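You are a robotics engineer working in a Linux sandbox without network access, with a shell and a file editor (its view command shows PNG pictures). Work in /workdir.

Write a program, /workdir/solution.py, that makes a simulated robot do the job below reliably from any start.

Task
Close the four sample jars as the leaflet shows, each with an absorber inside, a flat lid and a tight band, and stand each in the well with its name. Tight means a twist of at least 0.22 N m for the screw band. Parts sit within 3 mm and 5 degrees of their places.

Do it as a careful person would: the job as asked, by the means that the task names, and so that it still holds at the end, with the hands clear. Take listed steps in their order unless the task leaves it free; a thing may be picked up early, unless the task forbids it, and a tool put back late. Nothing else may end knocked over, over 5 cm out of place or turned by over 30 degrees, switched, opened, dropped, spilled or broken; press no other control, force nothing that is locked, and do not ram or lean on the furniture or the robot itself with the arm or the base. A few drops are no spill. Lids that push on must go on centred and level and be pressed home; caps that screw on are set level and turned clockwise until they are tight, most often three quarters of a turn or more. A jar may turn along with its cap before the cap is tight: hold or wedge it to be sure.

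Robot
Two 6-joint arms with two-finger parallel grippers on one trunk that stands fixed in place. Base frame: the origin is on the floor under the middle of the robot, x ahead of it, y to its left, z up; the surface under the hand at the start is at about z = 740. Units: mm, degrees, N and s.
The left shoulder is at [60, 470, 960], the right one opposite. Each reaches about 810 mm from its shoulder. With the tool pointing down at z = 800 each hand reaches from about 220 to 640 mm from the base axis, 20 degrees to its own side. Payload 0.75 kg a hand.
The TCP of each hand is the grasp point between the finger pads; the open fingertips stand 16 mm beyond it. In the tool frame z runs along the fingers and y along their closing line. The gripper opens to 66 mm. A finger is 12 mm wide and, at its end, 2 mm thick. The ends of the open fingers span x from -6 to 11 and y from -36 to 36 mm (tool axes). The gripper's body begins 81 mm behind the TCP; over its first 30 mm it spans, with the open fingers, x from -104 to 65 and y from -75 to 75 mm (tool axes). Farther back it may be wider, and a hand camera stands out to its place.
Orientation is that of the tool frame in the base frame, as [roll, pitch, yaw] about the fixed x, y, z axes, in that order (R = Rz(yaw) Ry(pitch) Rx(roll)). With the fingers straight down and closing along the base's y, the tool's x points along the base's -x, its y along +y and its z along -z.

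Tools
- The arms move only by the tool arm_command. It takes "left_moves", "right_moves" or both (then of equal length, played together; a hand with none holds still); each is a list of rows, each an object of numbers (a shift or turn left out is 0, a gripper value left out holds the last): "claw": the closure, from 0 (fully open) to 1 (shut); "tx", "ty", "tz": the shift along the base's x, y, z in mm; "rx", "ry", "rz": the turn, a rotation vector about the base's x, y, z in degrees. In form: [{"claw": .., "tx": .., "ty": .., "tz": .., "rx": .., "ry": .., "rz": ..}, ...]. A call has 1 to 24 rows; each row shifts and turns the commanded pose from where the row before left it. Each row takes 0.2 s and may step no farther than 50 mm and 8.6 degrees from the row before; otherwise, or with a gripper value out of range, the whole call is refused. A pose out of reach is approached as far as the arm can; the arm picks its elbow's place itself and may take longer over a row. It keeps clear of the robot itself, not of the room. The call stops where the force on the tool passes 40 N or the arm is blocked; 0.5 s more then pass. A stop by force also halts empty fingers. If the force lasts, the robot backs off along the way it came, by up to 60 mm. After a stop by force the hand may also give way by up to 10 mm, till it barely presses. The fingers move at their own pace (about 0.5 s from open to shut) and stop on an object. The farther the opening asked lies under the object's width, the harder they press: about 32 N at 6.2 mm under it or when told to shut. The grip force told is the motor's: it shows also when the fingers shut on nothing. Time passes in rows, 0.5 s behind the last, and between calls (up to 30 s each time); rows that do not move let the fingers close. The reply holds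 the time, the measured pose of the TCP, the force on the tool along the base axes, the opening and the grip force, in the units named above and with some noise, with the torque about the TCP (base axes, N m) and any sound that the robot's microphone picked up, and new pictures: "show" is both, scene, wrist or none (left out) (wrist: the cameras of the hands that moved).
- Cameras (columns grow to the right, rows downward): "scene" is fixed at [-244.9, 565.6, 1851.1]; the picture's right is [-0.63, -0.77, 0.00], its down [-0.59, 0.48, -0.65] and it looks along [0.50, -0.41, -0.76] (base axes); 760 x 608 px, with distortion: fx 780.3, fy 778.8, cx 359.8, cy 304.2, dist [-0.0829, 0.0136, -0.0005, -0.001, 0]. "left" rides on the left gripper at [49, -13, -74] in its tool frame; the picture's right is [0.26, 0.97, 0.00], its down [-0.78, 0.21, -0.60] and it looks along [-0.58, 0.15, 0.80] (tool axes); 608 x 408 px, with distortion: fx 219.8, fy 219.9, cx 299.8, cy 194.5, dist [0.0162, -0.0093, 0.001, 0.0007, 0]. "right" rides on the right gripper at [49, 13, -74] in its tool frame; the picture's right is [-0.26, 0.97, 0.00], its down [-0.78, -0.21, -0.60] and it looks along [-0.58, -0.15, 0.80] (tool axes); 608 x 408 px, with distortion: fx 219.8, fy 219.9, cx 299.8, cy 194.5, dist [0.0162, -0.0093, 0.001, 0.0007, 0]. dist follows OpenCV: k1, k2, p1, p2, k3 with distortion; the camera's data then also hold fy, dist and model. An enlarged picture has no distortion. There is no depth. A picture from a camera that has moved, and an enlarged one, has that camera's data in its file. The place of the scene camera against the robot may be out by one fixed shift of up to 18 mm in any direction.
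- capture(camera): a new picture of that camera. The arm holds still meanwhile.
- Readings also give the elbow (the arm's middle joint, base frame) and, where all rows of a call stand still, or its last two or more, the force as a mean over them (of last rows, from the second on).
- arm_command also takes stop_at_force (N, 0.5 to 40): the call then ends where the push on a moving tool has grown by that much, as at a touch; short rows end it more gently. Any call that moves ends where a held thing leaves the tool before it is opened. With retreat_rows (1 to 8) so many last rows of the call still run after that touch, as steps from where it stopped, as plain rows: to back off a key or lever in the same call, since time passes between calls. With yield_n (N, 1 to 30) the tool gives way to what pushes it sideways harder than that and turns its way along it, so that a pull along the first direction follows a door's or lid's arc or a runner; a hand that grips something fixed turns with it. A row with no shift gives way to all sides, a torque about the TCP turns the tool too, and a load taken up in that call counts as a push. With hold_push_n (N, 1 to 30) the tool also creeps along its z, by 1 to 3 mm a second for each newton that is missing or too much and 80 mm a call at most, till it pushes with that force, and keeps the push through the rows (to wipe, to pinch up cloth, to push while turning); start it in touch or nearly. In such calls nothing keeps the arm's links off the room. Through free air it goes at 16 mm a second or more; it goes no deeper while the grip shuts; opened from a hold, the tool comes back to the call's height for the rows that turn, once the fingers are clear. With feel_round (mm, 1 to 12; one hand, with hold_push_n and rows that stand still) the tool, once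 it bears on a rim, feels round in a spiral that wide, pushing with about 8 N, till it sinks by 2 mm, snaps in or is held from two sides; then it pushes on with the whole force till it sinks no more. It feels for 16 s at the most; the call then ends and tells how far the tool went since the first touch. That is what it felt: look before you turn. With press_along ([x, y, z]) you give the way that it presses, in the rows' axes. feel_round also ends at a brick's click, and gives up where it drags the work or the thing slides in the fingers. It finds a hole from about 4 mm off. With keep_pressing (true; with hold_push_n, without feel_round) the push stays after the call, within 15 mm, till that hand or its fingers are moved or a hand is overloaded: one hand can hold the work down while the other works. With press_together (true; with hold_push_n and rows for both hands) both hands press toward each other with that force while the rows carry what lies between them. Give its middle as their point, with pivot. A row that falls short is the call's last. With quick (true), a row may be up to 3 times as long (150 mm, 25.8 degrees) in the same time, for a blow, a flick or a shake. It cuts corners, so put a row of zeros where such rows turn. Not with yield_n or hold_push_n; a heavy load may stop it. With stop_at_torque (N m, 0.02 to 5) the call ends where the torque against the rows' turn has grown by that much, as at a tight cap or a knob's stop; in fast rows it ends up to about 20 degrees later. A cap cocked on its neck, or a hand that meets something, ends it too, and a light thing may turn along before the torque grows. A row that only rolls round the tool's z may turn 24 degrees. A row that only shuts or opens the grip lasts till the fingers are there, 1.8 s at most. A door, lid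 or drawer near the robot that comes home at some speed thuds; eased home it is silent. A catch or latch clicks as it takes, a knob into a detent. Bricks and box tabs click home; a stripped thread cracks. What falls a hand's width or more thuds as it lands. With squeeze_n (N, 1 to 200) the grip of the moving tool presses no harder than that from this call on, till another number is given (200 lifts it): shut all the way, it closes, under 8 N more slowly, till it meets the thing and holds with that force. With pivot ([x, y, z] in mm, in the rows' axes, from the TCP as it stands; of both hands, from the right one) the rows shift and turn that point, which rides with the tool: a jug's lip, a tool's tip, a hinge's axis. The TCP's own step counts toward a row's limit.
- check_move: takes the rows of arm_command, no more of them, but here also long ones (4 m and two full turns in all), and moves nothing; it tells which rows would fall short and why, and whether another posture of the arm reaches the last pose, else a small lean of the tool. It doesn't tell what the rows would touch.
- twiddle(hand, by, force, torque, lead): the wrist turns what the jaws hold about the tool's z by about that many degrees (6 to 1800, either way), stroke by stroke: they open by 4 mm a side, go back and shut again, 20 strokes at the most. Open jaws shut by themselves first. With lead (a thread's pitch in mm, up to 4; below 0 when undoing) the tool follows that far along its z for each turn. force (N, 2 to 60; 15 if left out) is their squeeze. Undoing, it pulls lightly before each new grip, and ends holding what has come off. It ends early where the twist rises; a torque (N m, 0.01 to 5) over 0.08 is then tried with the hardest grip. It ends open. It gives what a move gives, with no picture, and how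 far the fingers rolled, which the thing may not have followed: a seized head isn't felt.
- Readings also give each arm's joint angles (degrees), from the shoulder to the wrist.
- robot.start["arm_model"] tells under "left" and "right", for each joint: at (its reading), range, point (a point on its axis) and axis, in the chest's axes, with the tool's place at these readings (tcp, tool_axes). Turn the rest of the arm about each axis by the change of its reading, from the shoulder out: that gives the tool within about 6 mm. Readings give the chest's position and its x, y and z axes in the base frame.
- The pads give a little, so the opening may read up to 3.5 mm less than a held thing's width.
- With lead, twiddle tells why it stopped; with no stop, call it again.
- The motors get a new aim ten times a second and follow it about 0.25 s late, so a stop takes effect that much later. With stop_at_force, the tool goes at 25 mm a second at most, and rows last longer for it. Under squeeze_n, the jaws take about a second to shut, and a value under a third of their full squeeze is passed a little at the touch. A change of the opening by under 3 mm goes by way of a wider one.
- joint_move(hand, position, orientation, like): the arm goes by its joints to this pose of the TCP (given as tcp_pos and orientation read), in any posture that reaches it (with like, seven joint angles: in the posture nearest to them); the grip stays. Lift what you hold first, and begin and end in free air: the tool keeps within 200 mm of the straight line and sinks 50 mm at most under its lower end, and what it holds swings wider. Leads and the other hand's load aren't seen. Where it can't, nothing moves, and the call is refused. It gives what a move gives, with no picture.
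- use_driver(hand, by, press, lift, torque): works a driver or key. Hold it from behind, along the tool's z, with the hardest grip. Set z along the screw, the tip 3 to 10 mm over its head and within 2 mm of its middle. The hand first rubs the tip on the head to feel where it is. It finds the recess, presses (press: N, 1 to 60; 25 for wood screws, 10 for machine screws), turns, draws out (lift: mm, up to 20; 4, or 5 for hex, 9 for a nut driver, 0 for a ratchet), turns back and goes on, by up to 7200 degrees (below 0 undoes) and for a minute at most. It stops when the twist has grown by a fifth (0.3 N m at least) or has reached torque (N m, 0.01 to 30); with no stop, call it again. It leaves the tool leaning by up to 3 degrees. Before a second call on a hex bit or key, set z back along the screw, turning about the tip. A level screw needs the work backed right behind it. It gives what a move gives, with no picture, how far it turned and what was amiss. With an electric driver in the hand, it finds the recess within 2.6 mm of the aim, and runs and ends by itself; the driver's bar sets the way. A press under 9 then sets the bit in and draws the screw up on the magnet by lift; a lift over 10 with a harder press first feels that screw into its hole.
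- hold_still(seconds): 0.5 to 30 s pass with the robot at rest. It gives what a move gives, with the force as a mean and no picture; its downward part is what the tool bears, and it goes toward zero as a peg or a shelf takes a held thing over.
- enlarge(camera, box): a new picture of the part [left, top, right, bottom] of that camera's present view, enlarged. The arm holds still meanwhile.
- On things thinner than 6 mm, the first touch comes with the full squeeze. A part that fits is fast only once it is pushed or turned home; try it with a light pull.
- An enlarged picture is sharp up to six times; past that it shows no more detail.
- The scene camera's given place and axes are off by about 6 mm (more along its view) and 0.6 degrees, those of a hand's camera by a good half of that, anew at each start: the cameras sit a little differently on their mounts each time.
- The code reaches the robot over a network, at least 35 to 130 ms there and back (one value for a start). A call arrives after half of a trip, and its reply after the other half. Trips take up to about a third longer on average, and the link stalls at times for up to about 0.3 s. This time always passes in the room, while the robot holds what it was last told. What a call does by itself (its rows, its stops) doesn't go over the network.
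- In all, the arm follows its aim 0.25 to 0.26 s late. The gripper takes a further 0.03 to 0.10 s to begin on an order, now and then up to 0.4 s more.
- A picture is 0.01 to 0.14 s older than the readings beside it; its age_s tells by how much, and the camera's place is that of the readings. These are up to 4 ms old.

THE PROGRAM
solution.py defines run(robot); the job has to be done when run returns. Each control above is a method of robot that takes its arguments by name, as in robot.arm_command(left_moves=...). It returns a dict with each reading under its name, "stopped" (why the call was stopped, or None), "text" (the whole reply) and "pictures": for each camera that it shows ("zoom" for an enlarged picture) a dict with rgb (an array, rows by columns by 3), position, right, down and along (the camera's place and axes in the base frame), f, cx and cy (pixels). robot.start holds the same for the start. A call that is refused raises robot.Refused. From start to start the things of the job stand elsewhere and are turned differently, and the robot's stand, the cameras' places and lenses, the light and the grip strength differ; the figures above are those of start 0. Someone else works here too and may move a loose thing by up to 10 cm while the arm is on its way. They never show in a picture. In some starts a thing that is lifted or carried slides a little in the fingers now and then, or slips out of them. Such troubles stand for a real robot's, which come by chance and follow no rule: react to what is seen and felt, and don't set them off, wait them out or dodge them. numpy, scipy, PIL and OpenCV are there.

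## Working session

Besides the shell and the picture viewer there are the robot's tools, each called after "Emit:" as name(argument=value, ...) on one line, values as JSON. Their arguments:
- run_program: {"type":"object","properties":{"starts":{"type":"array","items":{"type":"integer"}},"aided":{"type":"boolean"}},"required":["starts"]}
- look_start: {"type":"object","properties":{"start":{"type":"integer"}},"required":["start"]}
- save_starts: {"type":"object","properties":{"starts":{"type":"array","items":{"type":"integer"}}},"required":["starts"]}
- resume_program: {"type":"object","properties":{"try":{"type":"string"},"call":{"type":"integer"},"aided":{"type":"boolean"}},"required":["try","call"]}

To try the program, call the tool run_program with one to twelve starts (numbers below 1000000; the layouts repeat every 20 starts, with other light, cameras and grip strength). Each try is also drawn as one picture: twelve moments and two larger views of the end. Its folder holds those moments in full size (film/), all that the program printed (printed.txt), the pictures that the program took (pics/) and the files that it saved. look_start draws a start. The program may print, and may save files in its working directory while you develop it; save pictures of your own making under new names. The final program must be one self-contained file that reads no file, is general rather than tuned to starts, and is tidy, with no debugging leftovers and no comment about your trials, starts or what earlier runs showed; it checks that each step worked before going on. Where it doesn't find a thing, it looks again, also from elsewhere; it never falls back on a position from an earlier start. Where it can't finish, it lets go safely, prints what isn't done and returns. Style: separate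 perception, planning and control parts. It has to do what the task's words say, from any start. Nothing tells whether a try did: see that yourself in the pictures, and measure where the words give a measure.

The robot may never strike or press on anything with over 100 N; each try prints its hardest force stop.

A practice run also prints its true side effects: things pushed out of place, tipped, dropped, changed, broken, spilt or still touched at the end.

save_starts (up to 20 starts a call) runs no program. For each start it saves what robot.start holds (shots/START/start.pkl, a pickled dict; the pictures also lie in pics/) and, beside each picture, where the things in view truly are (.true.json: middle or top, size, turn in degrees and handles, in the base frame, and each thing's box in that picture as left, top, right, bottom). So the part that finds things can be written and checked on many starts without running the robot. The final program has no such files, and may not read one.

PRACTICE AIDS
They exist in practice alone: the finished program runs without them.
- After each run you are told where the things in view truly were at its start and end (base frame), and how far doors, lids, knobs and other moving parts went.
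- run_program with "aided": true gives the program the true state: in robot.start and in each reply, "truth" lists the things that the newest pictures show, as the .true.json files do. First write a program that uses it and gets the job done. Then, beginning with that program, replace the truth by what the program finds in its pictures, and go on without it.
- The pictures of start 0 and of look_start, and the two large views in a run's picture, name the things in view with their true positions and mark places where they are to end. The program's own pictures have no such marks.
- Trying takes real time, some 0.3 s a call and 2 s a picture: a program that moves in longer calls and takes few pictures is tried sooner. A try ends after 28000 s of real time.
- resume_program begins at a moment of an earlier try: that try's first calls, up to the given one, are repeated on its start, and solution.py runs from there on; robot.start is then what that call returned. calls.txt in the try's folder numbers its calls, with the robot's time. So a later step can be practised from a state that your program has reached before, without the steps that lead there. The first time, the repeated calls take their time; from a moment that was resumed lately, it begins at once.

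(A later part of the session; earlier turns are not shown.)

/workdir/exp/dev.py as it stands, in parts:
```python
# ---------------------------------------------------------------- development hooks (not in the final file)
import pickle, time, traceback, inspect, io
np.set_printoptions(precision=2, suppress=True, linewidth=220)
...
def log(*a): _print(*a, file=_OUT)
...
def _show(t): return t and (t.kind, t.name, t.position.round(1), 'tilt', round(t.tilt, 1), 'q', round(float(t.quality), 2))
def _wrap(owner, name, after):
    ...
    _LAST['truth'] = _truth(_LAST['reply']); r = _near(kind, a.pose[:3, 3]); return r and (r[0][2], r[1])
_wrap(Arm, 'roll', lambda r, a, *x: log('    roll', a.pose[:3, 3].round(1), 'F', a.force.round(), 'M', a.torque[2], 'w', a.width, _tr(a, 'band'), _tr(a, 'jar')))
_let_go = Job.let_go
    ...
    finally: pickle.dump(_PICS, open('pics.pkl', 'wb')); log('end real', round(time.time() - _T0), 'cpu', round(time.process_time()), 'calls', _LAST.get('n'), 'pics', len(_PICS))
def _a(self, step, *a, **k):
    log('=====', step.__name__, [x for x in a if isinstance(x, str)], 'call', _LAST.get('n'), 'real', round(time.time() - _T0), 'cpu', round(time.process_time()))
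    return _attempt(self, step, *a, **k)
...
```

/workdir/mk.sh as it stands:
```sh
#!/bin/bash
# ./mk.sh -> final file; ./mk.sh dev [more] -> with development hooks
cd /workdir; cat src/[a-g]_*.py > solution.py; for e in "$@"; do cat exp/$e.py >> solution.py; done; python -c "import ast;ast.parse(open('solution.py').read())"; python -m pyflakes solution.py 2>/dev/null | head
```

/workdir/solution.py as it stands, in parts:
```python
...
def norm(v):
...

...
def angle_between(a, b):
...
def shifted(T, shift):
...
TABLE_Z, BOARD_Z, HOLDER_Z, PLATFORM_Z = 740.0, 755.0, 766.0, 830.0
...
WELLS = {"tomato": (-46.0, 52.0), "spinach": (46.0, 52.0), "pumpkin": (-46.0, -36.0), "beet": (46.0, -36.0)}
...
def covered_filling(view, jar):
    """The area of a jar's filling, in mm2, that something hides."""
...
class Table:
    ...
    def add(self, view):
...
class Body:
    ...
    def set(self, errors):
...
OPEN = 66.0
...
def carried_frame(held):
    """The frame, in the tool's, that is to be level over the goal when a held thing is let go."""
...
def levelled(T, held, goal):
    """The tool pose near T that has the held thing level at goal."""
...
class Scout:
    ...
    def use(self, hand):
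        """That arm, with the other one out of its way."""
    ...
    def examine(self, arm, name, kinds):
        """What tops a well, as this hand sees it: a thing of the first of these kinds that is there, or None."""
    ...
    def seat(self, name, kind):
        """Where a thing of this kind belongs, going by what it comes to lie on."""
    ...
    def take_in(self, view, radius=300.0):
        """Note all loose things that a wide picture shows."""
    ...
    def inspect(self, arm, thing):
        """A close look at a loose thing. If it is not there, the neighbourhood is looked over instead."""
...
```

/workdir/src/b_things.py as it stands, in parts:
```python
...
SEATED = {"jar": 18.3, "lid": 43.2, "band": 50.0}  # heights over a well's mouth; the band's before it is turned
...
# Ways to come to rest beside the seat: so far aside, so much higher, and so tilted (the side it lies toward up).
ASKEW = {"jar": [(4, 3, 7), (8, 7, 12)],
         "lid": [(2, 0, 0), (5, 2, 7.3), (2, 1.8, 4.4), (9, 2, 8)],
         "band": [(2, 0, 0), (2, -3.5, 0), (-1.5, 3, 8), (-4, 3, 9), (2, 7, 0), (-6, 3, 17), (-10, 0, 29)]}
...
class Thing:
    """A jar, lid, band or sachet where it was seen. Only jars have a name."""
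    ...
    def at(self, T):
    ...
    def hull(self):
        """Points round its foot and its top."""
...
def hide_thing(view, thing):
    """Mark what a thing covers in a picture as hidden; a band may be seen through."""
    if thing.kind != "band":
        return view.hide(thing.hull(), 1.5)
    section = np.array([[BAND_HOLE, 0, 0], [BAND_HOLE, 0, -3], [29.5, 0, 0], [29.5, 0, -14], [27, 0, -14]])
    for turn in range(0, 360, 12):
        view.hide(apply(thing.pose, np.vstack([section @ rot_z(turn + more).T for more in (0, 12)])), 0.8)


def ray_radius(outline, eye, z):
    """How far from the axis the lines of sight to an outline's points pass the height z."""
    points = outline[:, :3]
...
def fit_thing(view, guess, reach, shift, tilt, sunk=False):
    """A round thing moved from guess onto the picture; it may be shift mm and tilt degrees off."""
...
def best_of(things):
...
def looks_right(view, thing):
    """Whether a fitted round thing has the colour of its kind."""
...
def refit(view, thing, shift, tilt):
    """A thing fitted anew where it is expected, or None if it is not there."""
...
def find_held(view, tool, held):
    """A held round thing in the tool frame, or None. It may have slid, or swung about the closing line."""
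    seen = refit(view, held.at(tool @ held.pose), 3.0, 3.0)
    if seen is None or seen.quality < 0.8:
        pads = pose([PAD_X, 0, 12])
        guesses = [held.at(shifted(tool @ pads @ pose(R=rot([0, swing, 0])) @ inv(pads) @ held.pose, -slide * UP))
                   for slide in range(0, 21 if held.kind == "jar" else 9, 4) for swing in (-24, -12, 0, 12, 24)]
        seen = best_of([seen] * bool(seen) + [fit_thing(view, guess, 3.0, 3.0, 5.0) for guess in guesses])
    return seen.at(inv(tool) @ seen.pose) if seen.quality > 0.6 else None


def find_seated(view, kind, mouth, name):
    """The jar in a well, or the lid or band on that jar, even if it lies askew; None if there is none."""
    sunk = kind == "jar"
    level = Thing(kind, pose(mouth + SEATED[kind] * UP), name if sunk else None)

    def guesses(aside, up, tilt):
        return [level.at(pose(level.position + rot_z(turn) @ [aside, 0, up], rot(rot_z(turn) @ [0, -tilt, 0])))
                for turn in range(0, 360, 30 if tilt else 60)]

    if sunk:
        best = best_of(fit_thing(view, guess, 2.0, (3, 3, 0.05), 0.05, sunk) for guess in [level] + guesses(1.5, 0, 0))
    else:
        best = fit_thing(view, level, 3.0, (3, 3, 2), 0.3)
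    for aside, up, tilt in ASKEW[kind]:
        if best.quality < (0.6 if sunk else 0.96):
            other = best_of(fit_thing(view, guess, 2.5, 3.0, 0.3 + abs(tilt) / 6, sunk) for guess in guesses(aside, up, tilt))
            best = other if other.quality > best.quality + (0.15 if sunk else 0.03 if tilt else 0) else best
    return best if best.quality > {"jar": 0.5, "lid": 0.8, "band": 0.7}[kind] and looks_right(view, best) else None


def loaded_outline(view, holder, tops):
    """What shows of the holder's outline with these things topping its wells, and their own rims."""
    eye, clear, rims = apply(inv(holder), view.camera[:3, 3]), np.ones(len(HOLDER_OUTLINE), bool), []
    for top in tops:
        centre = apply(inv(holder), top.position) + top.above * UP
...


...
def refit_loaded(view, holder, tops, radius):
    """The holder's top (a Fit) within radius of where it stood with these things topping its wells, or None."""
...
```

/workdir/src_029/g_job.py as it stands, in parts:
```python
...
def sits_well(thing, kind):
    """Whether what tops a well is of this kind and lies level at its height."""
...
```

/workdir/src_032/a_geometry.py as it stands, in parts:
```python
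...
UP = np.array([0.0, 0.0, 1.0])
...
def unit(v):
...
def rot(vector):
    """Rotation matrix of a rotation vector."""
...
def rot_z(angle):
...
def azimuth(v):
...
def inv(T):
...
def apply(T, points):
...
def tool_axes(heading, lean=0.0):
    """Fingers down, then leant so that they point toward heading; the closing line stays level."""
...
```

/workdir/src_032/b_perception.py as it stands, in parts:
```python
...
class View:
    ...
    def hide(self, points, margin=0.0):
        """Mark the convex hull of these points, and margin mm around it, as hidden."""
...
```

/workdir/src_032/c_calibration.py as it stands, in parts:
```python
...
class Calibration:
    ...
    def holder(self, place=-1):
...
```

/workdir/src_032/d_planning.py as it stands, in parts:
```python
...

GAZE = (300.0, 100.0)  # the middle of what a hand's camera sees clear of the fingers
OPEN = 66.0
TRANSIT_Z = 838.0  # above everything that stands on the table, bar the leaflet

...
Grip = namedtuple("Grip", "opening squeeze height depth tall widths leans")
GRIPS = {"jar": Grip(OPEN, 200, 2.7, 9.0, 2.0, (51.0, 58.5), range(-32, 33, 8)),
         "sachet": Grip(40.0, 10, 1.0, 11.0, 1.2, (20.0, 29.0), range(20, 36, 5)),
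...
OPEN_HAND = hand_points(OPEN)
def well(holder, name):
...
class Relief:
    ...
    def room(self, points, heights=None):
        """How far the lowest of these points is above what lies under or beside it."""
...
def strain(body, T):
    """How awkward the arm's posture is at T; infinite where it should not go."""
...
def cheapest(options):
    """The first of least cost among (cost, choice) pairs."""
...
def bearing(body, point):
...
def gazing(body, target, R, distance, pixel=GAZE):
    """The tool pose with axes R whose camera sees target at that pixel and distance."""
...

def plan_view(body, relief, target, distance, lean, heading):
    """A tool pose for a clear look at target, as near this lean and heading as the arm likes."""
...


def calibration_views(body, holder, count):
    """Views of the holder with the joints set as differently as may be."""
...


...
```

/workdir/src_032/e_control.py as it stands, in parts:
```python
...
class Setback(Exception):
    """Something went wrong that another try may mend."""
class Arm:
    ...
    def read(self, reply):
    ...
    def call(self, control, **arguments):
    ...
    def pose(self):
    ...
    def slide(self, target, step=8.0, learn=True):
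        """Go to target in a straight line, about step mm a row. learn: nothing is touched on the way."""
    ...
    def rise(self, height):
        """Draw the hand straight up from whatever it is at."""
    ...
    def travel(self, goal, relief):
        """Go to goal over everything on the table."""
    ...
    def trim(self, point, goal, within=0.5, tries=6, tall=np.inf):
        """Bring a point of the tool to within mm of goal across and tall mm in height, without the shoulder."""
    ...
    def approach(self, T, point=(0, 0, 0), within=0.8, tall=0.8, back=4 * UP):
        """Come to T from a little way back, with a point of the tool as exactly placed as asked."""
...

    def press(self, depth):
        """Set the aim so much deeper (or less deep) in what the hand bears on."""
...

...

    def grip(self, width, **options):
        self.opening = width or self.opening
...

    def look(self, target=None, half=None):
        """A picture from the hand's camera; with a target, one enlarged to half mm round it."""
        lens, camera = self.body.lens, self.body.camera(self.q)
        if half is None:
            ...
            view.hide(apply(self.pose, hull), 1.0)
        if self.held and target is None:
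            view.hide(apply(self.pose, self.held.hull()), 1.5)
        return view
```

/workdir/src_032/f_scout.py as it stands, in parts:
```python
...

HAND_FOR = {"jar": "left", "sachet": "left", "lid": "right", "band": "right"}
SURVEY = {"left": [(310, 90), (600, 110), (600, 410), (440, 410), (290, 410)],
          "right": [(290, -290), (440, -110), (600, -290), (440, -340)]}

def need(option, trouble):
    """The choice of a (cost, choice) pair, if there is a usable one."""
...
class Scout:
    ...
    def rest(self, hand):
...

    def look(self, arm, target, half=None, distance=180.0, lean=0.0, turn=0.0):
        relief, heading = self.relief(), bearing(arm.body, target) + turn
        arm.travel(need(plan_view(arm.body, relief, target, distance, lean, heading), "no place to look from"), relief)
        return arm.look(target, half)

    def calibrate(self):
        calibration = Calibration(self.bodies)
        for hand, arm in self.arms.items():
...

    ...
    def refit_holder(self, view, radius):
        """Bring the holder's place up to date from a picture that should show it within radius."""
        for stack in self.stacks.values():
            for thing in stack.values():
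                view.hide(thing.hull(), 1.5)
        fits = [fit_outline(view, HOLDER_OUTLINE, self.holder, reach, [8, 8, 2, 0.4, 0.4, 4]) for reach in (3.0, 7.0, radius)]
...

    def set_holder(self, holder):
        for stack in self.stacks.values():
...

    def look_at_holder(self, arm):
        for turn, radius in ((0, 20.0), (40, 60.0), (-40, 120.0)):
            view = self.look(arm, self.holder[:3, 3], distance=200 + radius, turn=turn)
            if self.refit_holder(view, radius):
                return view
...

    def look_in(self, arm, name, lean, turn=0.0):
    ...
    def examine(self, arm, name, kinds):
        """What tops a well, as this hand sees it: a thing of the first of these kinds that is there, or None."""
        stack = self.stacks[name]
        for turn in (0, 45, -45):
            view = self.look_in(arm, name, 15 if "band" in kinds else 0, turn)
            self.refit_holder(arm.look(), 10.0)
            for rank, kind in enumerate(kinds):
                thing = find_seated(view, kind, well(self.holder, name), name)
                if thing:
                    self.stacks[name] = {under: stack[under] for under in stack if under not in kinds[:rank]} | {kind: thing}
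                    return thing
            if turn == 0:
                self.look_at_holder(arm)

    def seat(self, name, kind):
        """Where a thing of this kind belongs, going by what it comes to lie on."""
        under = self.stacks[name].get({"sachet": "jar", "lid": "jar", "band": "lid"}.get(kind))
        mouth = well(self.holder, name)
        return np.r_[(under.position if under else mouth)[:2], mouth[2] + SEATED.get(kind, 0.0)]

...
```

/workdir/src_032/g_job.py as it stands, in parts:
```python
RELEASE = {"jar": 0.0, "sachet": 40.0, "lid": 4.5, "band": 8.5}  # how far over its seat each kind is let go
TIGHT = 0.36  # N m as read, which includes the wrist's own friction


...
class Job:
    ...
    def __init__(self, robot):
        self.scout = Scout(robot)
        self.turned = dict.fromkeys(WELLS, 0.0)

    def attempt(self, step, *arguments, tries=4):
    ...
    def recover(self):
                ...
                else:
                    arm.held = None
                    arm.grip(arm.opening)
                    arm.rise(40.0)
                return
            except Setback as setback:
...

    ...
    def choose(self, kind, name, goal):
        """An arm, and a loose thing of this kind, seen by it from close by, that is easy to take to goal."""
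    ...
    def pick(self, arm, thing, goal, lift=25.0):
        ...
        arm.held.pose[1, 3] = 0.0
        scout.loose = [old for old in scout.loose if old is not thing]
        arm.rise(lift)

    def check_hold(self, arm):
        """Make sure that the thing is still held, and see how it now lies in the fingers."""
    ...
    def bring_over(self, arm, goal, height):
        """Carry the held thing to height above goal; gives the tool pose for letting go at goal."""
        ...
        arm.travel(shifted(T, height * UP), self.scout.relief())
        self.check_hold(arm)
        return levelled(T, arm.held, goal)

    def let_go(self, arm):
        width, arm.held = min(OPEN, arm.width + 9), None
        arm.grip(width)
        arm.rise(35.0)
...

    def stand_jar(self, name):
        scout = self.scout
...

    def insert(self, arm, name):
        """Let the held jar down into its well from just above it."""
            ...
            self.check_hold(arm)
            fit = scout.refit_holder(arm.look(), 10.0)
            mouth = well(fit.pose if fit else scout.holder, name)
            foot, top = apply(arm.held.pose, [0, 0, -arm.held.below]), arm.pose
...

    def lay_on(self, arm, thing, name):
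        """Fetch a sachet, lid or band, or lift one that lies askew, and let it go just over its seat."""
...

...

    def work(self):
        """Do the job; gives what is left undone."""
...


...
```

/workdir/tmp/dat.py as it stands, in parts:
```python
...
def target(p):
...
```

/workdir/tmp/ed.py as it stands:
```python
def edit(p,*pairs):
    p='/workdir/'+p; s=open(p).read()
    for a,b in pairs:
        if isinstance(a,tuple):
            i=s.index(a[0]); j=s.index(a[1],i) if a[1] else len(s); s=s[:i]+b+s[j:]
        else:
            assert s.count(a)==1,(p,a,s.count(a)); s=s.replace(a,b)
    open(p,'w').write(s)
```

```bash
cd /workdir; python - <<'E'
import sys; sys.path.insert(0,'tmp')
from ed import edit
edit('src/b_things.py',
('''ASKEW = {"jar": [(4, 3, 7), (8, 7, 12)],
''','''ASKEW = {"jar": [(4, 0, 0), (4, 3, 7), (8, 7, 12)],
'''),
('''    return seen.at(inv(tool) @ seen.pose) if seen.quality > 0.6 else None
''','''        seen = refit(view, seen, 3.0, 5.0)
    return seen and seen.at(inv(tool) @ seen.pose)
'''),
(('def find_seated(','def loaded_outline'),'''def find_seated(view, kind, mouth, name):
    """The jar in a well, or the lid or band on that jar, even if it lies askew; None if there is none."""
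    sunk = kind == "jar"
    level = Thing(kind, pose(mouth + SEATED[kind] * UP), name if sunk else None)
    good, least, lowest = {"jar": (0.7, 0.5, -3.0), "lid": (0.96, 0.8, -3.0), "band": (0.93, 0.62, -7.0)}[kind]

    def fits(aside, up, tilt):
        shift = (3, 3, 0.05 if sunk and not tilt else 2 + bool(aside))
        guesses = [pose(level.position + rot_z(turn) @ [aside, 0, up], rot(rot_z(turn) @ [0, -tilt, 0]))
                   for turn in range(0, 360, 30 if tilt else 60 if aside else 360)]
        return [fit_thing(view, level.at(T), 2.5, shift, 0.3 * (not sunk) + 0.05 + tilt / 6, sunk) for T in guesses]

    best = best_of(fits(0, 0, 0) + (fits(1.5, 0, 0) if sunk else []))
    for aside, up, tilt in ASKEW[kind]:
        if best.quality < good:
            other = best_of(fits(aside, up, tilt))
            best = other if other.quality > best.quality + (0 if not tilt else 0.12 if sunk else 0.03) else best
    found = best.quality > least and best.position[2] - level.position[2] > lowest and looks_right(view, best)
    return best if found else None


'''))
edit('src/d_planning.py',
('''GAZE = (300.0, 100.0)  # the middle of what a hand's camera sees clear of the fingers
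''','''GAZE = (300.0, 100.0)  # the middle of what a hand's camera sees clear of the fingers
GAZE_PAST = (300.0, 58.0)  # the same, clear of a held lid or band as well
'''),
('(51.0, 58.5), range(-32','(48.5, 58.5), range(-32'),
(('def plan_view(','def calibration_views'),'''def plan_view(body, relief, target, distance, lean, heading, held=None):
    """A tool pose for a clear look at target, as near this lean and heading as the arm likes."""
    options, solid = [], np.vstack([OPEN_HAND] + ([held.hull()] if held else []))
    for turn in range(-90, 91, 30):
        for more in range(-24, 41, 8):
            T = gazing(body, target, tool_axes(heading + turn, lean + more), distance, GAZE_PAST if held else GAZE)
            sight = target + np.outer([45, 60, 75, 90], unit(apply(T, body.mount[:3, 3]) - target))
            if relief.room(apply(T, solid)) > 10:
                options.append(((more / 10) ** 2 + (turn / 70) ** 2 + 4 * (relief.room(sight) < 0) + strain(body, T), T))
    return cheapest(options)


'''))
edit('src/e_control.py',
(('    def press(self, depth):','    def grip('),'''    def screw(self, angle, step, push, torque):
        """Bear down with push and turn the last joint clockwise, step degrees a row. True if it meets that torque."""
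        row = dict(zip(("rx", "ry", "rz"), (step * self.aim[:3, 2]).tolist()))
        rows, floor, self.aim_known = int(angle / step), self.pose[2, 3] - 14.0, False
        while rows > 0 and self.pose[2, 3] > floor:
            self.read(self.call("arm_command", **{self.hand + "_moves": [row] * min(rows, 18)},
                                hold_push_n=push, stop_at_torque=torque))
            self.aim, rows = self.read_pose, rows - 18
            if self.reply["stopped"]:
                return "torque grew" in self.reply["stopped"]
        return False

'''),
('''    def look(self, target=None, half=None):
        """A picture from the hand's camera; with a target, one enlarged to half mm round it."""
''','''    def look(self, target=None, half=None):
        """A picture from the hand's camera, with the fingers marked; with half, enlarged to so many mm round target."""
'''),
('''        if self.held and target is None:
            view.hide(apply(self.pose, self.held.hull()), 1.5)
        return view
''','''        return view

    def past_load(self, view):
        """The picture just taken, with what the hand holds marked as hiding the rest."""
        if self.held:
            hide_thing(view, self.held.at(self.pose @ self.held.pose))
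        return view
'''))
edit('src/f_scout.py',
(('    def look(self, arm','    def calibrate'),'''    def look(self, arm, target, half=None, distance=180.0, lean=0.0, turn=0.0):
        relief, heading = self.relief(), bearing(arm.body, target) + turn
        T = need(plan_view(arm.body, relief, target, distance, lean, heading, arm.held), "no place to look from")
        arm.travel(T, relief)
        return arm.past_load(arm.look(target, half))

'''),
(('        for stack in self.stacks.values():\n            for thing in stack.values():\n                view.hide','    def set_holder'),'''        tops = [max(stack.values(), key=lambda thing: thing.top) for stack in self.stacks.values() if stack]
        fit = refit_loaded(view, self.holder, tops, radius)
        if fit:
            self.set_holder(pose(fit.position, rot_z(azimuth(fit.pose[:3, 0]))))
        return fit

    def glance(self, arm):
        """Bring the holder's place up to date from where the hand is."""
        return self.refit_holder(arm.past_load(arm.look()), 10.0)

'''),
('''((0, 20.0), (40, 60.0), (-40, 120.0)):
            view = self.look(arm, self.holder[:3, 3], distance=200 + radius, turn=turn)
''','''((0, 40.0), (40, 70.0), (-40, 120.0)):
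            view = self.look(arm, self.holder[:3, 3], distance=210 + radius, turn=turn)
'''),
('''        stack = self.stacks[name]
        for turn in (0, 45, -45):
            view = self.look_in(arm, name, 15 if "band" in kinds else 0, turn)
            self.refit_holder(arm.look(), 10.0)
            for rank, kind in enumerate(kinds):
                thing = find_seated(view, kind, well(self.holder, name), name)
                if thing:
                    self.stacks[name] = {under: stack[under] for under in stack if under not in kinds[:rank]} | {kind: thing}
                    return thing
''','''        stack = self.stacks[name]
        for turn in (0, 45, -45):
            view = self.look_in(arm, name, 15 if "band" in kinds else 0, turn)
            self.glance(arm)
            for rank, kind in enumerate(kinds):
                thing = find_seated(view, kind, well(self.holder, name), name)
                if thing:
                    self.stacks[name] = {under: stack[under] for under in stack if under not in kinds[:rank]} | {kind: thing}
                    return thing
'''),
('''        under = self.stacks[name].get({"sachet": "jar", "lid": "jar", "band": "lid"}.get(kind))
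''','''        under = self.stacks[name].get(UNDER.get(kind))
'''),
('''HAND_FOR = {"jar": "left", "sachet": "left", "lid": "right", "band": "right"}
''','''HAND_FOR = {"jar": "left", "sachet": "left", "lid": "right", "band": "right"}
UNDER = {"sachet": "jar", "lid": "jar", "band": "lid"}
'''))
E
grep -n "stopped" runs/032_*/o.txt | cut -c1-260 | head
```

```text
runs/032_start100/o.txt:885:   text 1063 stopped in row 5 (left hand): the held thing left the tool; the commanded pose is now the measured one
runs/032_start100/o.txt:886:!! Setback: the left arm stopped: stopped in row 5 (left hand): the held thing left the tool; the commanded pose is now the measured one.
runs/032_start106/o.txt:147:   text 134 the left tool went since the first touch: [-2.1, 2.3, -6.0] | stopped in row 4 (left hand): it sank and bears again, or is held from two sides; the commanded pose is now the measured one
runs/032_start106/o.txt:158:   text 154 the left tool went since the first touch: [0.7, -1.2, -4.2] | stopped in row 4 (left hand): it sank and bears again, or is held from two sides; the commanded pose is now the measured one
runs/032_start107/o.txt:184:   text 185 stopped in row 2 (left hand): the held thing left the tool; the commanded pose is now the measured one
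runs/032_start107/o.txt:185:!! Setback: the left arm stopped: stopped in row 2 (left hand): the held thing left the tool; the commanded pose is now the measured one.
```

```bash
cd /workdir; sed -n 172,215p runs/032_start107/o.txt | cut -c1-190; grep -h "!!" runs/032_*/o.txt runs/026_*/o.txt runs/029_*/o.txt | sed 's/tomato\|beet\|pumpkin\|spinach/X/' | sort | uniq -c | sort -rn
```

```text
  grip 64.2 -> 64.3 at [334.27  21.96 792.85] lean 19 F [ 1.7 -1.4  4.2] q [54. 55. 55. 13. 83. 45.]
pic 43 t=325 call=170 stand_jar/examine/look_in
pic 44 t=325 call=171 stand_jar/examine
  holder (array([364.1,  80.6, 766.5]), -170.1, 225, np.float64(0.89)) TRUE ([357.0, 82.0, 753.0], -170.0, 0)
  seated ('jar', 'spinach', array([328.2,  22.3, 784.8]), 'tilt', 0.0, 'q', 0.93) TRUE ([321.0, 23.0, 779.0], 113.0, 0)
===== stand_jar ['pumpkin'] call 171 real 326 cpu 28
pic 45 t=329 call=173 stand_jar/choose/inspect
  near ('jar', 'pumpkin', array([357.1, 299. , 789.1]), 'tilt', 0.2, 'q', 0.96) TRUE ([351.0, 299.0, 784.0], -57.0, 0)
pic 46 t=332 call=176 stand_jar/pick
  refit ('jar', 'pumpkin', array([357. , 298.8, 789.4]), 'tilt', 0.1, 'q', 0.98) moved [-0.1 -0.1  0.4] TRUE ([351.0, 299.0, 784.0], -57.0, 0)
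    trim [ 0.02 -0.61  0.06] F [ 1.4 -1.8  0.7]
  grip 0.0 -> 55.3 at [360.08 296.54 801.17] lean 1 F [-0.1  0.1 -0.6] q [ 31.  18. 122.  -3.  41.  -2.]
   text 185 stopped in row 2 (left hand): the held thing left the tool; the commanded pose is now the measured one
!! Setback: the left arm stopped: stopped in row 2 (left hand): the held thing left the tool; the commanded pose is now the measured one.
  grip 64.2 -> 63.7 at [358.47 299.42 884.74] lean 1 F [-1.8  0.8 -0.8] q [ 31.   6. 118.  -3.  56.  -2.]
pic 47 t=355 call=190 stand_jar/choose/survey
pic 48 t=358 call=192 stand_jar/choose/survey
pic 49 t=361 call=194 stand_jar/choose/survey
pic 50 t=364 call=196 stand_jar/choose/survey
pic 51 t=366 call=198 stand_jar/choose/survey
  refit ('band', None, array([332.2,  15.4, 766.4]), 'tilt', 20.2, 'q', 0.7) moved [-0.4  0.4  1.7] TRUE ([436.0, -325.0, 762.0], 7.0, 0)
  refit ('band', None, array([367. , 328.8, 766.1]), 'tilt', 12.2, 'q', 0.68) moved [ 1.5 -0.2  2.8] TRUE ([436.0, -325.0, 762.0], 7.0, 0)
  refit None moved None TRUE ([436.0, -325.0, 762.0], 7.0, 0)
  refit None moved None TRUE ([436.0, -325.0, 762.0], 7.0, 0)
  refit ('band', None, array([449.7,  28.4, 760.4]), 'tilt', 14.5, 'q', 0.75) moved [ 0.9  0.4 -1.2] TRUE ([436.0, -325.0, 762.0], 7.0, 0)
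  refit None moved None TRUE ([436.0, -325.0, 762.0], 7.0, 0)
  refit None moved None TRUE ([436.0, -325.0, 762.0], 7.0, 0)
  refit None moved None TRUE ([436.0, -325.0, 762.0], 7.0, 0)
  refit None moved None TRUE ([436.0, -325.0, 762.0], 7.0, 0)
  refit None moved None TRUE ([436.0, -325.0, 762.0], 7.0, 0)
  refit None moved None TRUE ([436.0, -325.0, 762.0], 7.0, 0)
  refit None moved None TRUE ([436.0, -325.0, 762.0], 7.0, 0)
  refit None moved None TRUE ([436.0, -325.0, 762.0], 7.0, 0)
  refit ('band', None, array([354.8, 293.7, 765.8]), 'tilt', 20.1, 'q', 0.63) moved [-0.5  0.5  1.7] TRUE ([436.0, -325.0, 762.0], 7.0, 0)
  refit None moved None TRUE ([436.0, -325.0, 762.0], 7.0, 0)
  refit None moved None TRUE ([436.0, -325.0, 762.0], 7.0, 0)
  refit None moved None TRUE ([436.0, -325.0, 762.0], 7.0, 0)
  refit None moved None TRUE ([436.0, -325.0, 762.0], 7.0, 0)
  refit None moved None TRUE ([436.0, -325.0, 762.0], 7.0, 0)
  refit None moved None TRUE ([436.0, -325.0, 762.0], 7.0, 0)
  refit None moved None TRUE ([436.0, -325.0, 762.0], 7.0, 0)
  refit None moved None TRUE ([436.0, -325.0, 762.0], 7.0, 0)
  refit None moved None TRUE ([436.0, -325.0, 762.0], 7.0, 0)
survey 
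     20 !! Setback: the holder is not where it was.
     18 !! Setback: the band on the X jar is not tight.
     16 !! Setback: the X jar is not ready for its band.
      8 !! Setback: no way to grasp the lid.
      5 !! Setback: the fingers missed the lid.
      3 !! Setback: the fingers missed the band.
      3 !! Not done: the holder is not back in its place.
      3 !! All four jars are closed and stand in their wells.
      2 !! Setback: the left arm stopped: stopped in row 22 (left hand): the force on the tool passed its limit at 40 N (the readings are from after the stop); the commanded pose is now the measured one.
      2 !! Setback: the jar is no longer where it was.
      2 !! Setback: the band does not sit level on the X jar.
      2 !! Setback: no jar is to be found.
      1 !! area 686.25
      1 !! area 672.0
      1 !! area 664.25
      1 !! area 655.5
      1 !! area 650.5
      1 !! area 643.75
      1 !! area 641.5
      1 !! area 641.0
      1 !! area 634.75
      1 !! area 628.75
      1 !! area 615.75
      1 !! X 800.0 [0.26 0.35 0.34 0.22 0.39 0.13 0.1  0.23 0.03 0.07 0.04 0.09 0.09] [-3.3  2.9  7. ]
      1 !! X 540.0 [0.03 0.04 0.07 0.25 0.21 0.16 0.2  0.15 0.16 0.2  0.38] [-3.4  2.2 12.2]
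      1 !! X 280.0 [ 0.14  0.17  0.08 -0.01  0.03  0.18  0.1 ] [-4.5  2.4  1.8]
      1 !! X 1060.0 [0.09 0.15 0.25 0.19 0.26 0.21 0.05 0.17 0.07 0.15 0.21 0.06 0.22] [ 1.6 -0.4 10.6]
      1 !! Setback: the left arm stopped: stopped in row 5 (left hand): the held thing left the tool; the commanded pose is now the measured one.
      1 !! Setback: the left arm stopped: stopped in row 23 (left hand): the force on the tool passed its limit at 40 N (the readings are from after the stop); the commanded pose is now the measured one.
      1 !! Setback: the left arm stopped: stopped in row 21 (left hand): the force on the tool passed its limit at 40 N (the readings are from after the stop); the commanded pose is now the measured one.
      1 !! Setback: the left arm stopped: stopped in row 2 (left hand): the held thing left the tool; the commanded pose is now the measured one.
      1 !! Setback: the jar is not in the fingers as it should be.
      1 !! Setback: the band is no longer where it was.
      1 !! Setback: no band sits level on the X jar.
      1 !! Setback: no band is to be found.
      1 !! Not done: the X jar is not in its well; the pumpkin jar is not tight; the tomato jar is not tight; the spinach jar is not tight.
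      1 !! Not done: the X jar is not in its well.
      1 !! Not done: the X jar has no lid; the tomato jar has no lid; the beet jar has no band; the spinach jar has no band.
      1 !! Not done: the X jar has no band; the holder is not back in its place.
      1 !! Not done: the X jar has no band; the beet jar has no band; the spinach jar is not tight; the pumpkin jar is not tight; the holder is not back in its place.
```

```bash
cd /workdir; python - <<'E'
import sys; sys.path.insert(0,'tmp')
from ed import edit
edit('src/e_control.py',
(('    def screw(','    def grip('),'''    def screw(self, angle, step, push, torque):
        """Bear down with push and turn the last joint clockwise, step degrees a row. True if it meets that torque."""
        row = dict(zip(("rx", "ry", "rz"), (step * self.aim[:3, 2]).tolist()))
        top, self.aim_known = self.pose[2, 3], False
        for rows in range(int(angle / step), 0, -18):
            self.read(self.call("arm_command", **{self.hand + "_moves": [row] * min(rows, 18)},
                                hold_push_n=push, stop_at_torque=torque))
            self.aim, slid = self.read_pose, top - self.pose[2, 3]
            if self.reply["stopped"] or slid > 12:
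                break
        return "torque grew" in (self.reply["stopped"] or "") and slid < 25

'''))
edit('src/g_job.py',
('''TIGHT = 0.36  # N m as read, which includes the wrist's own friction
''','''SNUG, TIGHT = 0.15, 0.27  # N m: the twist at which a band is down on its lid, and the twist that it is given
'''),
('''        self.turned = dict.fromkeys(WELLS, 0.0)
''','''        self.brought = {name: set() for name in WELLS}  # the kinds that were taken to each well
'''),
('''                    arm.held = None
                    arm.grip(arm.opening)
                    arm.rise(40.0)
''','''                    lost, arm.held, place = arm.held, None, np.r_[arm.pose[:2, 3], BOARD_Z]
                    arm.grip(arm.opening)
                    arm.rise(40.0)
                    if lost:
                        self.scout.take_in(self.scout.look(arm, place, distance=320.0), 150.0)
'''),
('''        scout.loose = [old for old in scout.loose if old is not thing]
        arm.rise(lift)
''','''        arm.rise(lift)
        scout.loose = [old for old in scout.loose if old is not thing]
'''),
('''        self.check_hold(arm)
        return levelled(T, arm.held, goal)
''','''        self.check_hold(arm)
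        if angle_between((arm.pose @ carried_frame(arm.held))[:3, 2], UP) > 2.5:
            arm.slide(shifted(levelled(T, arm.held, goal), height * UP))
            self.check_hold(arm)
        return levelled(T, arm.held, goal)
'''),
(('    def stand_jar(','    def insert('),'''    def topmost(self, arm, name, kinds):
        """What tops a well, among those of these kinds that were taken there."""
        kinds = [kind for kind in kinds if kind in self.brought[name]]
        return self.scout.examine(arm, name, kinds) if kinds else None

    def release_point(self, name, kind):
        return self.scout.seat(name, kind) + RELEASE[kind] * UP

    def stand_jar(self, name):
        scout, arm = self.scout, self.scout.use("left")
        jar = self.topmost(arm, name, ["jar"])
        if scout.sits_well(name, jar, "jar"):
            return
        scout.stacks[name].clear()
        if jar is None:
            arm, jar = self.choose("jar", name, scout.seat(name, "jar"))
        self.pick(arm, jar, scout.seat(name, "jar"))
        T = self.bring_over(arm, scout.seat(name, "jar"), 32.0)
        arm.slide(shifted(T, 25 * UP), step=3.0)
        self.brought[name].add("jar")
        self.insert(arm, name)
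        scout.stacks[name]["jar"] = arm.held.at(pose(scout.seat(name, "jar")))
        self.let_go(arm)
        if not scout.sits_well(name, scout.examine(arm, name, ["jar"]), "jar"):
            raise Setback(f"the {name} jar does not stand in its well")

'''),
('''            fit = scout.refit_holder(arm.look(), 10.0)
''','''            fit = scout.glance(arm)
'''),
(('    def lay_on(','    def work('),'''    def has_sachet(self, name):
        scout = self.scout
        return "sachet" in self.brought[name] and covered_filling(scout.look_in(scout.use("left"), name, -8),
                                                                  scout.stacks[name]["jar"]) > 150

    def add_sachet(self, name):
        if self.has_sachet(name):
            return
        goal = self.release_point(name, "sachet")
        arm, sachet = self.choose("sachet", None, goal)
        self.pick(arm, sachet, goal)
        self.bring_over(arm, goal, 25.0)
        self.scout.glance(arm)
        now = self.release_point(name, "sachet")
        goal = now if norm((now - goal)[:2]) > 2 else (now + goal) / 2
        arm.approach(levelled(arm.pose, arm.held, goal), carried_frame(arm.held)[:3, 3], 0.8, 1.5)
        self.brought[name].add("sachet")
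        self.let_go(arm)
        if not self.has_sachet(name):
            raise Setback(f"no sachet lies in the {name} jar")

    def lay_on(self, arm, thing, name):
        """Fetch a lid or band, or lift one that lies askew, and let it go just over its seat."""
        scout, kind, under = self.scout, thing.kind, UNDER[thing.kind]
        self.pick(arm, thing, self.release_point(name, kind), 30.0)
        if not scout.sits_well(name, scout.examine(arm, name, [under]), under):
            raise Setback(f"the {name} jar is not ready for its {kind}")
        goal = self.release_point(name, kind)
        self.bring_over(arm, goal, 16.0)
        if kind == "band":
            lid = scout.stacks[name]["lid"]
            lid = fit_thing(arm.past_load(arm.look(lid.position, 50.0)), lid, 2.5, (3, 3, 2), 0.2)
            if lid.quality > 0.6:
                goal[:2] += 0.7 * (lid.position - goal)[:2]
        point, T = apply(arm.held.pose, [0, 0, -arm.held.below]), levelled(arm.pose, arm.held, goal)
        arm.approach(T, point, 0.3, 0.8)
        for depth in (1.5, 3.0, 4.5) if kind == "band" else ():  # its skirt goes over the lid before it is let go
            arm.trim(point, apply(T, point) - depth * UP, 0.3, 3, 0.7)
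            if apply(arm.pose, point)[2] > apply(T, point)[2] - depth + 1.5:
                break
        self.brought[name].add(kind)
        self.let_go(arm)

    def cover(self, name, kinds):
        """Build up a jar to the first of these kinds. The left hand, which can stand upright there, mends what lies askew."""
        scout, arm = self.scout, self.scout.use("right")
        for _ in range(7):
            top = self.topmost(arm, name, kinds)
            if top and arm.hand == "right" and not scout.sits_well(name, top, top.kind):
                arm, doubted = scout.use("left"), top.kind == "lid"
                top = self.topmost(arm, name, kinds)
            else:
                doubted = False
            if top is None:
                raise Setback(f"the {name} jar is not ready for its {kinds[0]}")
            if top.kind != "jar" and (doubted or not scout.sits_well(name, top, top.kind)):
                self.lay_on(arm, scout.stacks[name].pop(top.kind), name)
            elif top.kind == kinds[0]:
                return
            else:
                kind = kinds[kinds.index(top.kind) - 1]
                arm, thing = self.choose(kind, None, self.release_point(name, kind))
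                self.lay_on(arm, thing, name)
        raise Setback(f"the {kinds[0]} does not sit level on the {name} jar")

    def add_lid(self, name):
        self.cover(name, ["lid", "jar"])

    def add_band(self, name):
        self.cover(name, ["band", "lid", "jar"])

    def tighten(self, name):
        """Turn the band clockwise, stroke by stroke, until it has gone down its thread and holds against the twist.

        The hand bears down meanwhile, so that the jar is held on the well's floor and does not turn along."""
        scout, arm = self.scout, self.scout.use("left")
        band, snug, tight, push = scout.examine(arm, name, ["band"]), False, False, 18.0
        arm.grip(OPEN)
        for _ in range(8):
            if not scout.sits_well(name, band, "band"):
                raise Setback(f"no band sits level on the {name} jar")
            R = tool_axes(bearing(arm.body, band.position)) @ rot_z(-135)
            arm.travel(pose(band.position + 29 * UP, R), scout.relief())
            band = refit(arm.look(band.position, 45.0), band, (3, 3, 3), 1.0)
            if band is None:
                break
            down = scout.seat(name, "band")[2] - band.position[2]
            if tight and down > 2.2 and scout.sits_well(name, band, "band"):
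                return
            arm.approach(pose(band.position + 6.5 * UP, R), within=0.6, tall=0.8)
            if not 56.3 < arm.grip(0.0, squeeze_n=200) < 60.5:
                raise Setback("the fingers missed the band")
            if down > (2.2 if snug else 3.4):
                tight, push = arm.screw(72.0, 4.0, push, TIGHT), min(push + 2, 22.0)
            else:
                snug = arm.screw(280.0, 8.0, 11.0, TIGHT if snug else SNUG)
            arm.grip(OPEN)
            arm.rise(40.0)
        raise Setback(f"the band on the {name} jar is not tight")

'''),
)
s=open('exp/dev.py').read()
s=s.replace("_wrap(Arm, 'roll', lambda r, a, *x: log('    roll', a.pose","_wrap(Arm, 'screw', lambda r, a, *x: log('    screw', x, r, 'q5', a.q[5].round(), a.pose")
s=s.replace("def _a(self","_wrap(None, 'fit_thing', lambda r, v, g, *a: inspect.stack(0)[2].function == 'lay_on' and log('  hoverlid', _show(r), 'moved', (r.position - g.position).round(2)))\ndef _a(self")
open('exp/dev.py','w').write(s)
E
./mk.sh dev; grep -n "def roll\|def press\|\.roll(\|\.press(" solution.py
```

```text
(no output)
```

```bash
cd /workdir; python - <<'E'
import sys; sys.path.insert(0,'tmp')
from ed import edit
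edit('src/g_job.py',
(('''            top = self.topmost(arm, name, kinds)
            if top and''','''            elif top.kind == kinds[0]:'''),'''            top, doubted = self.topmost(arm, name, kinds), False
            if top and arm.hand == "right" and not scout.sits_well(name, top, top.kind):
                arm, doubted = scout.use("left"), top.kind == "lid"  # a lid's slight tilt does not show from every side
                top = self.topmost(arm, name, kinds)
            if top is None:
                raise Setback(f"the {name} jar is not ready for its {kinds[0]}")
            if top.kind == "jar" and not scout.sits_well(name, top, "jar"):
                self.stand_jar(name)
            elif top.kind != "jar" and (doubted or not scout.sits_well(name, top, top.kind)):
                self.lay_on(arm, scout.stacks[name].pop(top.kind), name)
'''))
s=open('exp/dev.py').read()
s=s.replace("inspect.stack(0)[2].function == 'lay_on'","sys._getframe(2).f_code.co_name == 'lay_on'").replace("import pickle,","import sys, pickle,")
open('exp/dev.py','w').write(s)
E
./mk.sh dev; sed -n '/def cover/,/def add_lid/p' src/g_job.py
```

```text
    def cover(self, name, kinds):
        """Build up a jar to the first of these kinds. The left hand, which can stand upright there, mends what lies askew."""
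        scout, arm = self.scout, self.scout.use("right")
        for _ in range(7):
            top, doubted = self.topmost(arm, name, kinds), False
            if top and arm.hand == "right" and not scout.sits_well(name, top, top.kind):
                arm, doubted = scout.use("left"), top.kind == "lid"  # a lid's slight tilt does not show from every side
                top = self.topmost(arm, name, kinds)
            if top is None:
                raise Setback(f"the {name} jar is not ready for its {kinds[0]}")
            if top.kind == "jar" and not scout.sits_well(name, top, "jar"):
                self.stand_jar(name)
            elif top.kind != "jar" and (doubted or not scout.sits_well(name, top, top.kind)):
                self.lay_on(arm, scout.stacks[name].pop(top.kind), name)
            elif top.kind == kinds[0]:
                return
            else:
                kind = kinds[kinds.index(top.kind) - 1]
                arm, thing = self.choose(kind, None, self.release_point(name, kind))
                self.lay_on(arm, thing, name)
        raise Setback(f"the {kinds[0]} does not sit level on the {name} jar")

    def add_lid(self, name):
```

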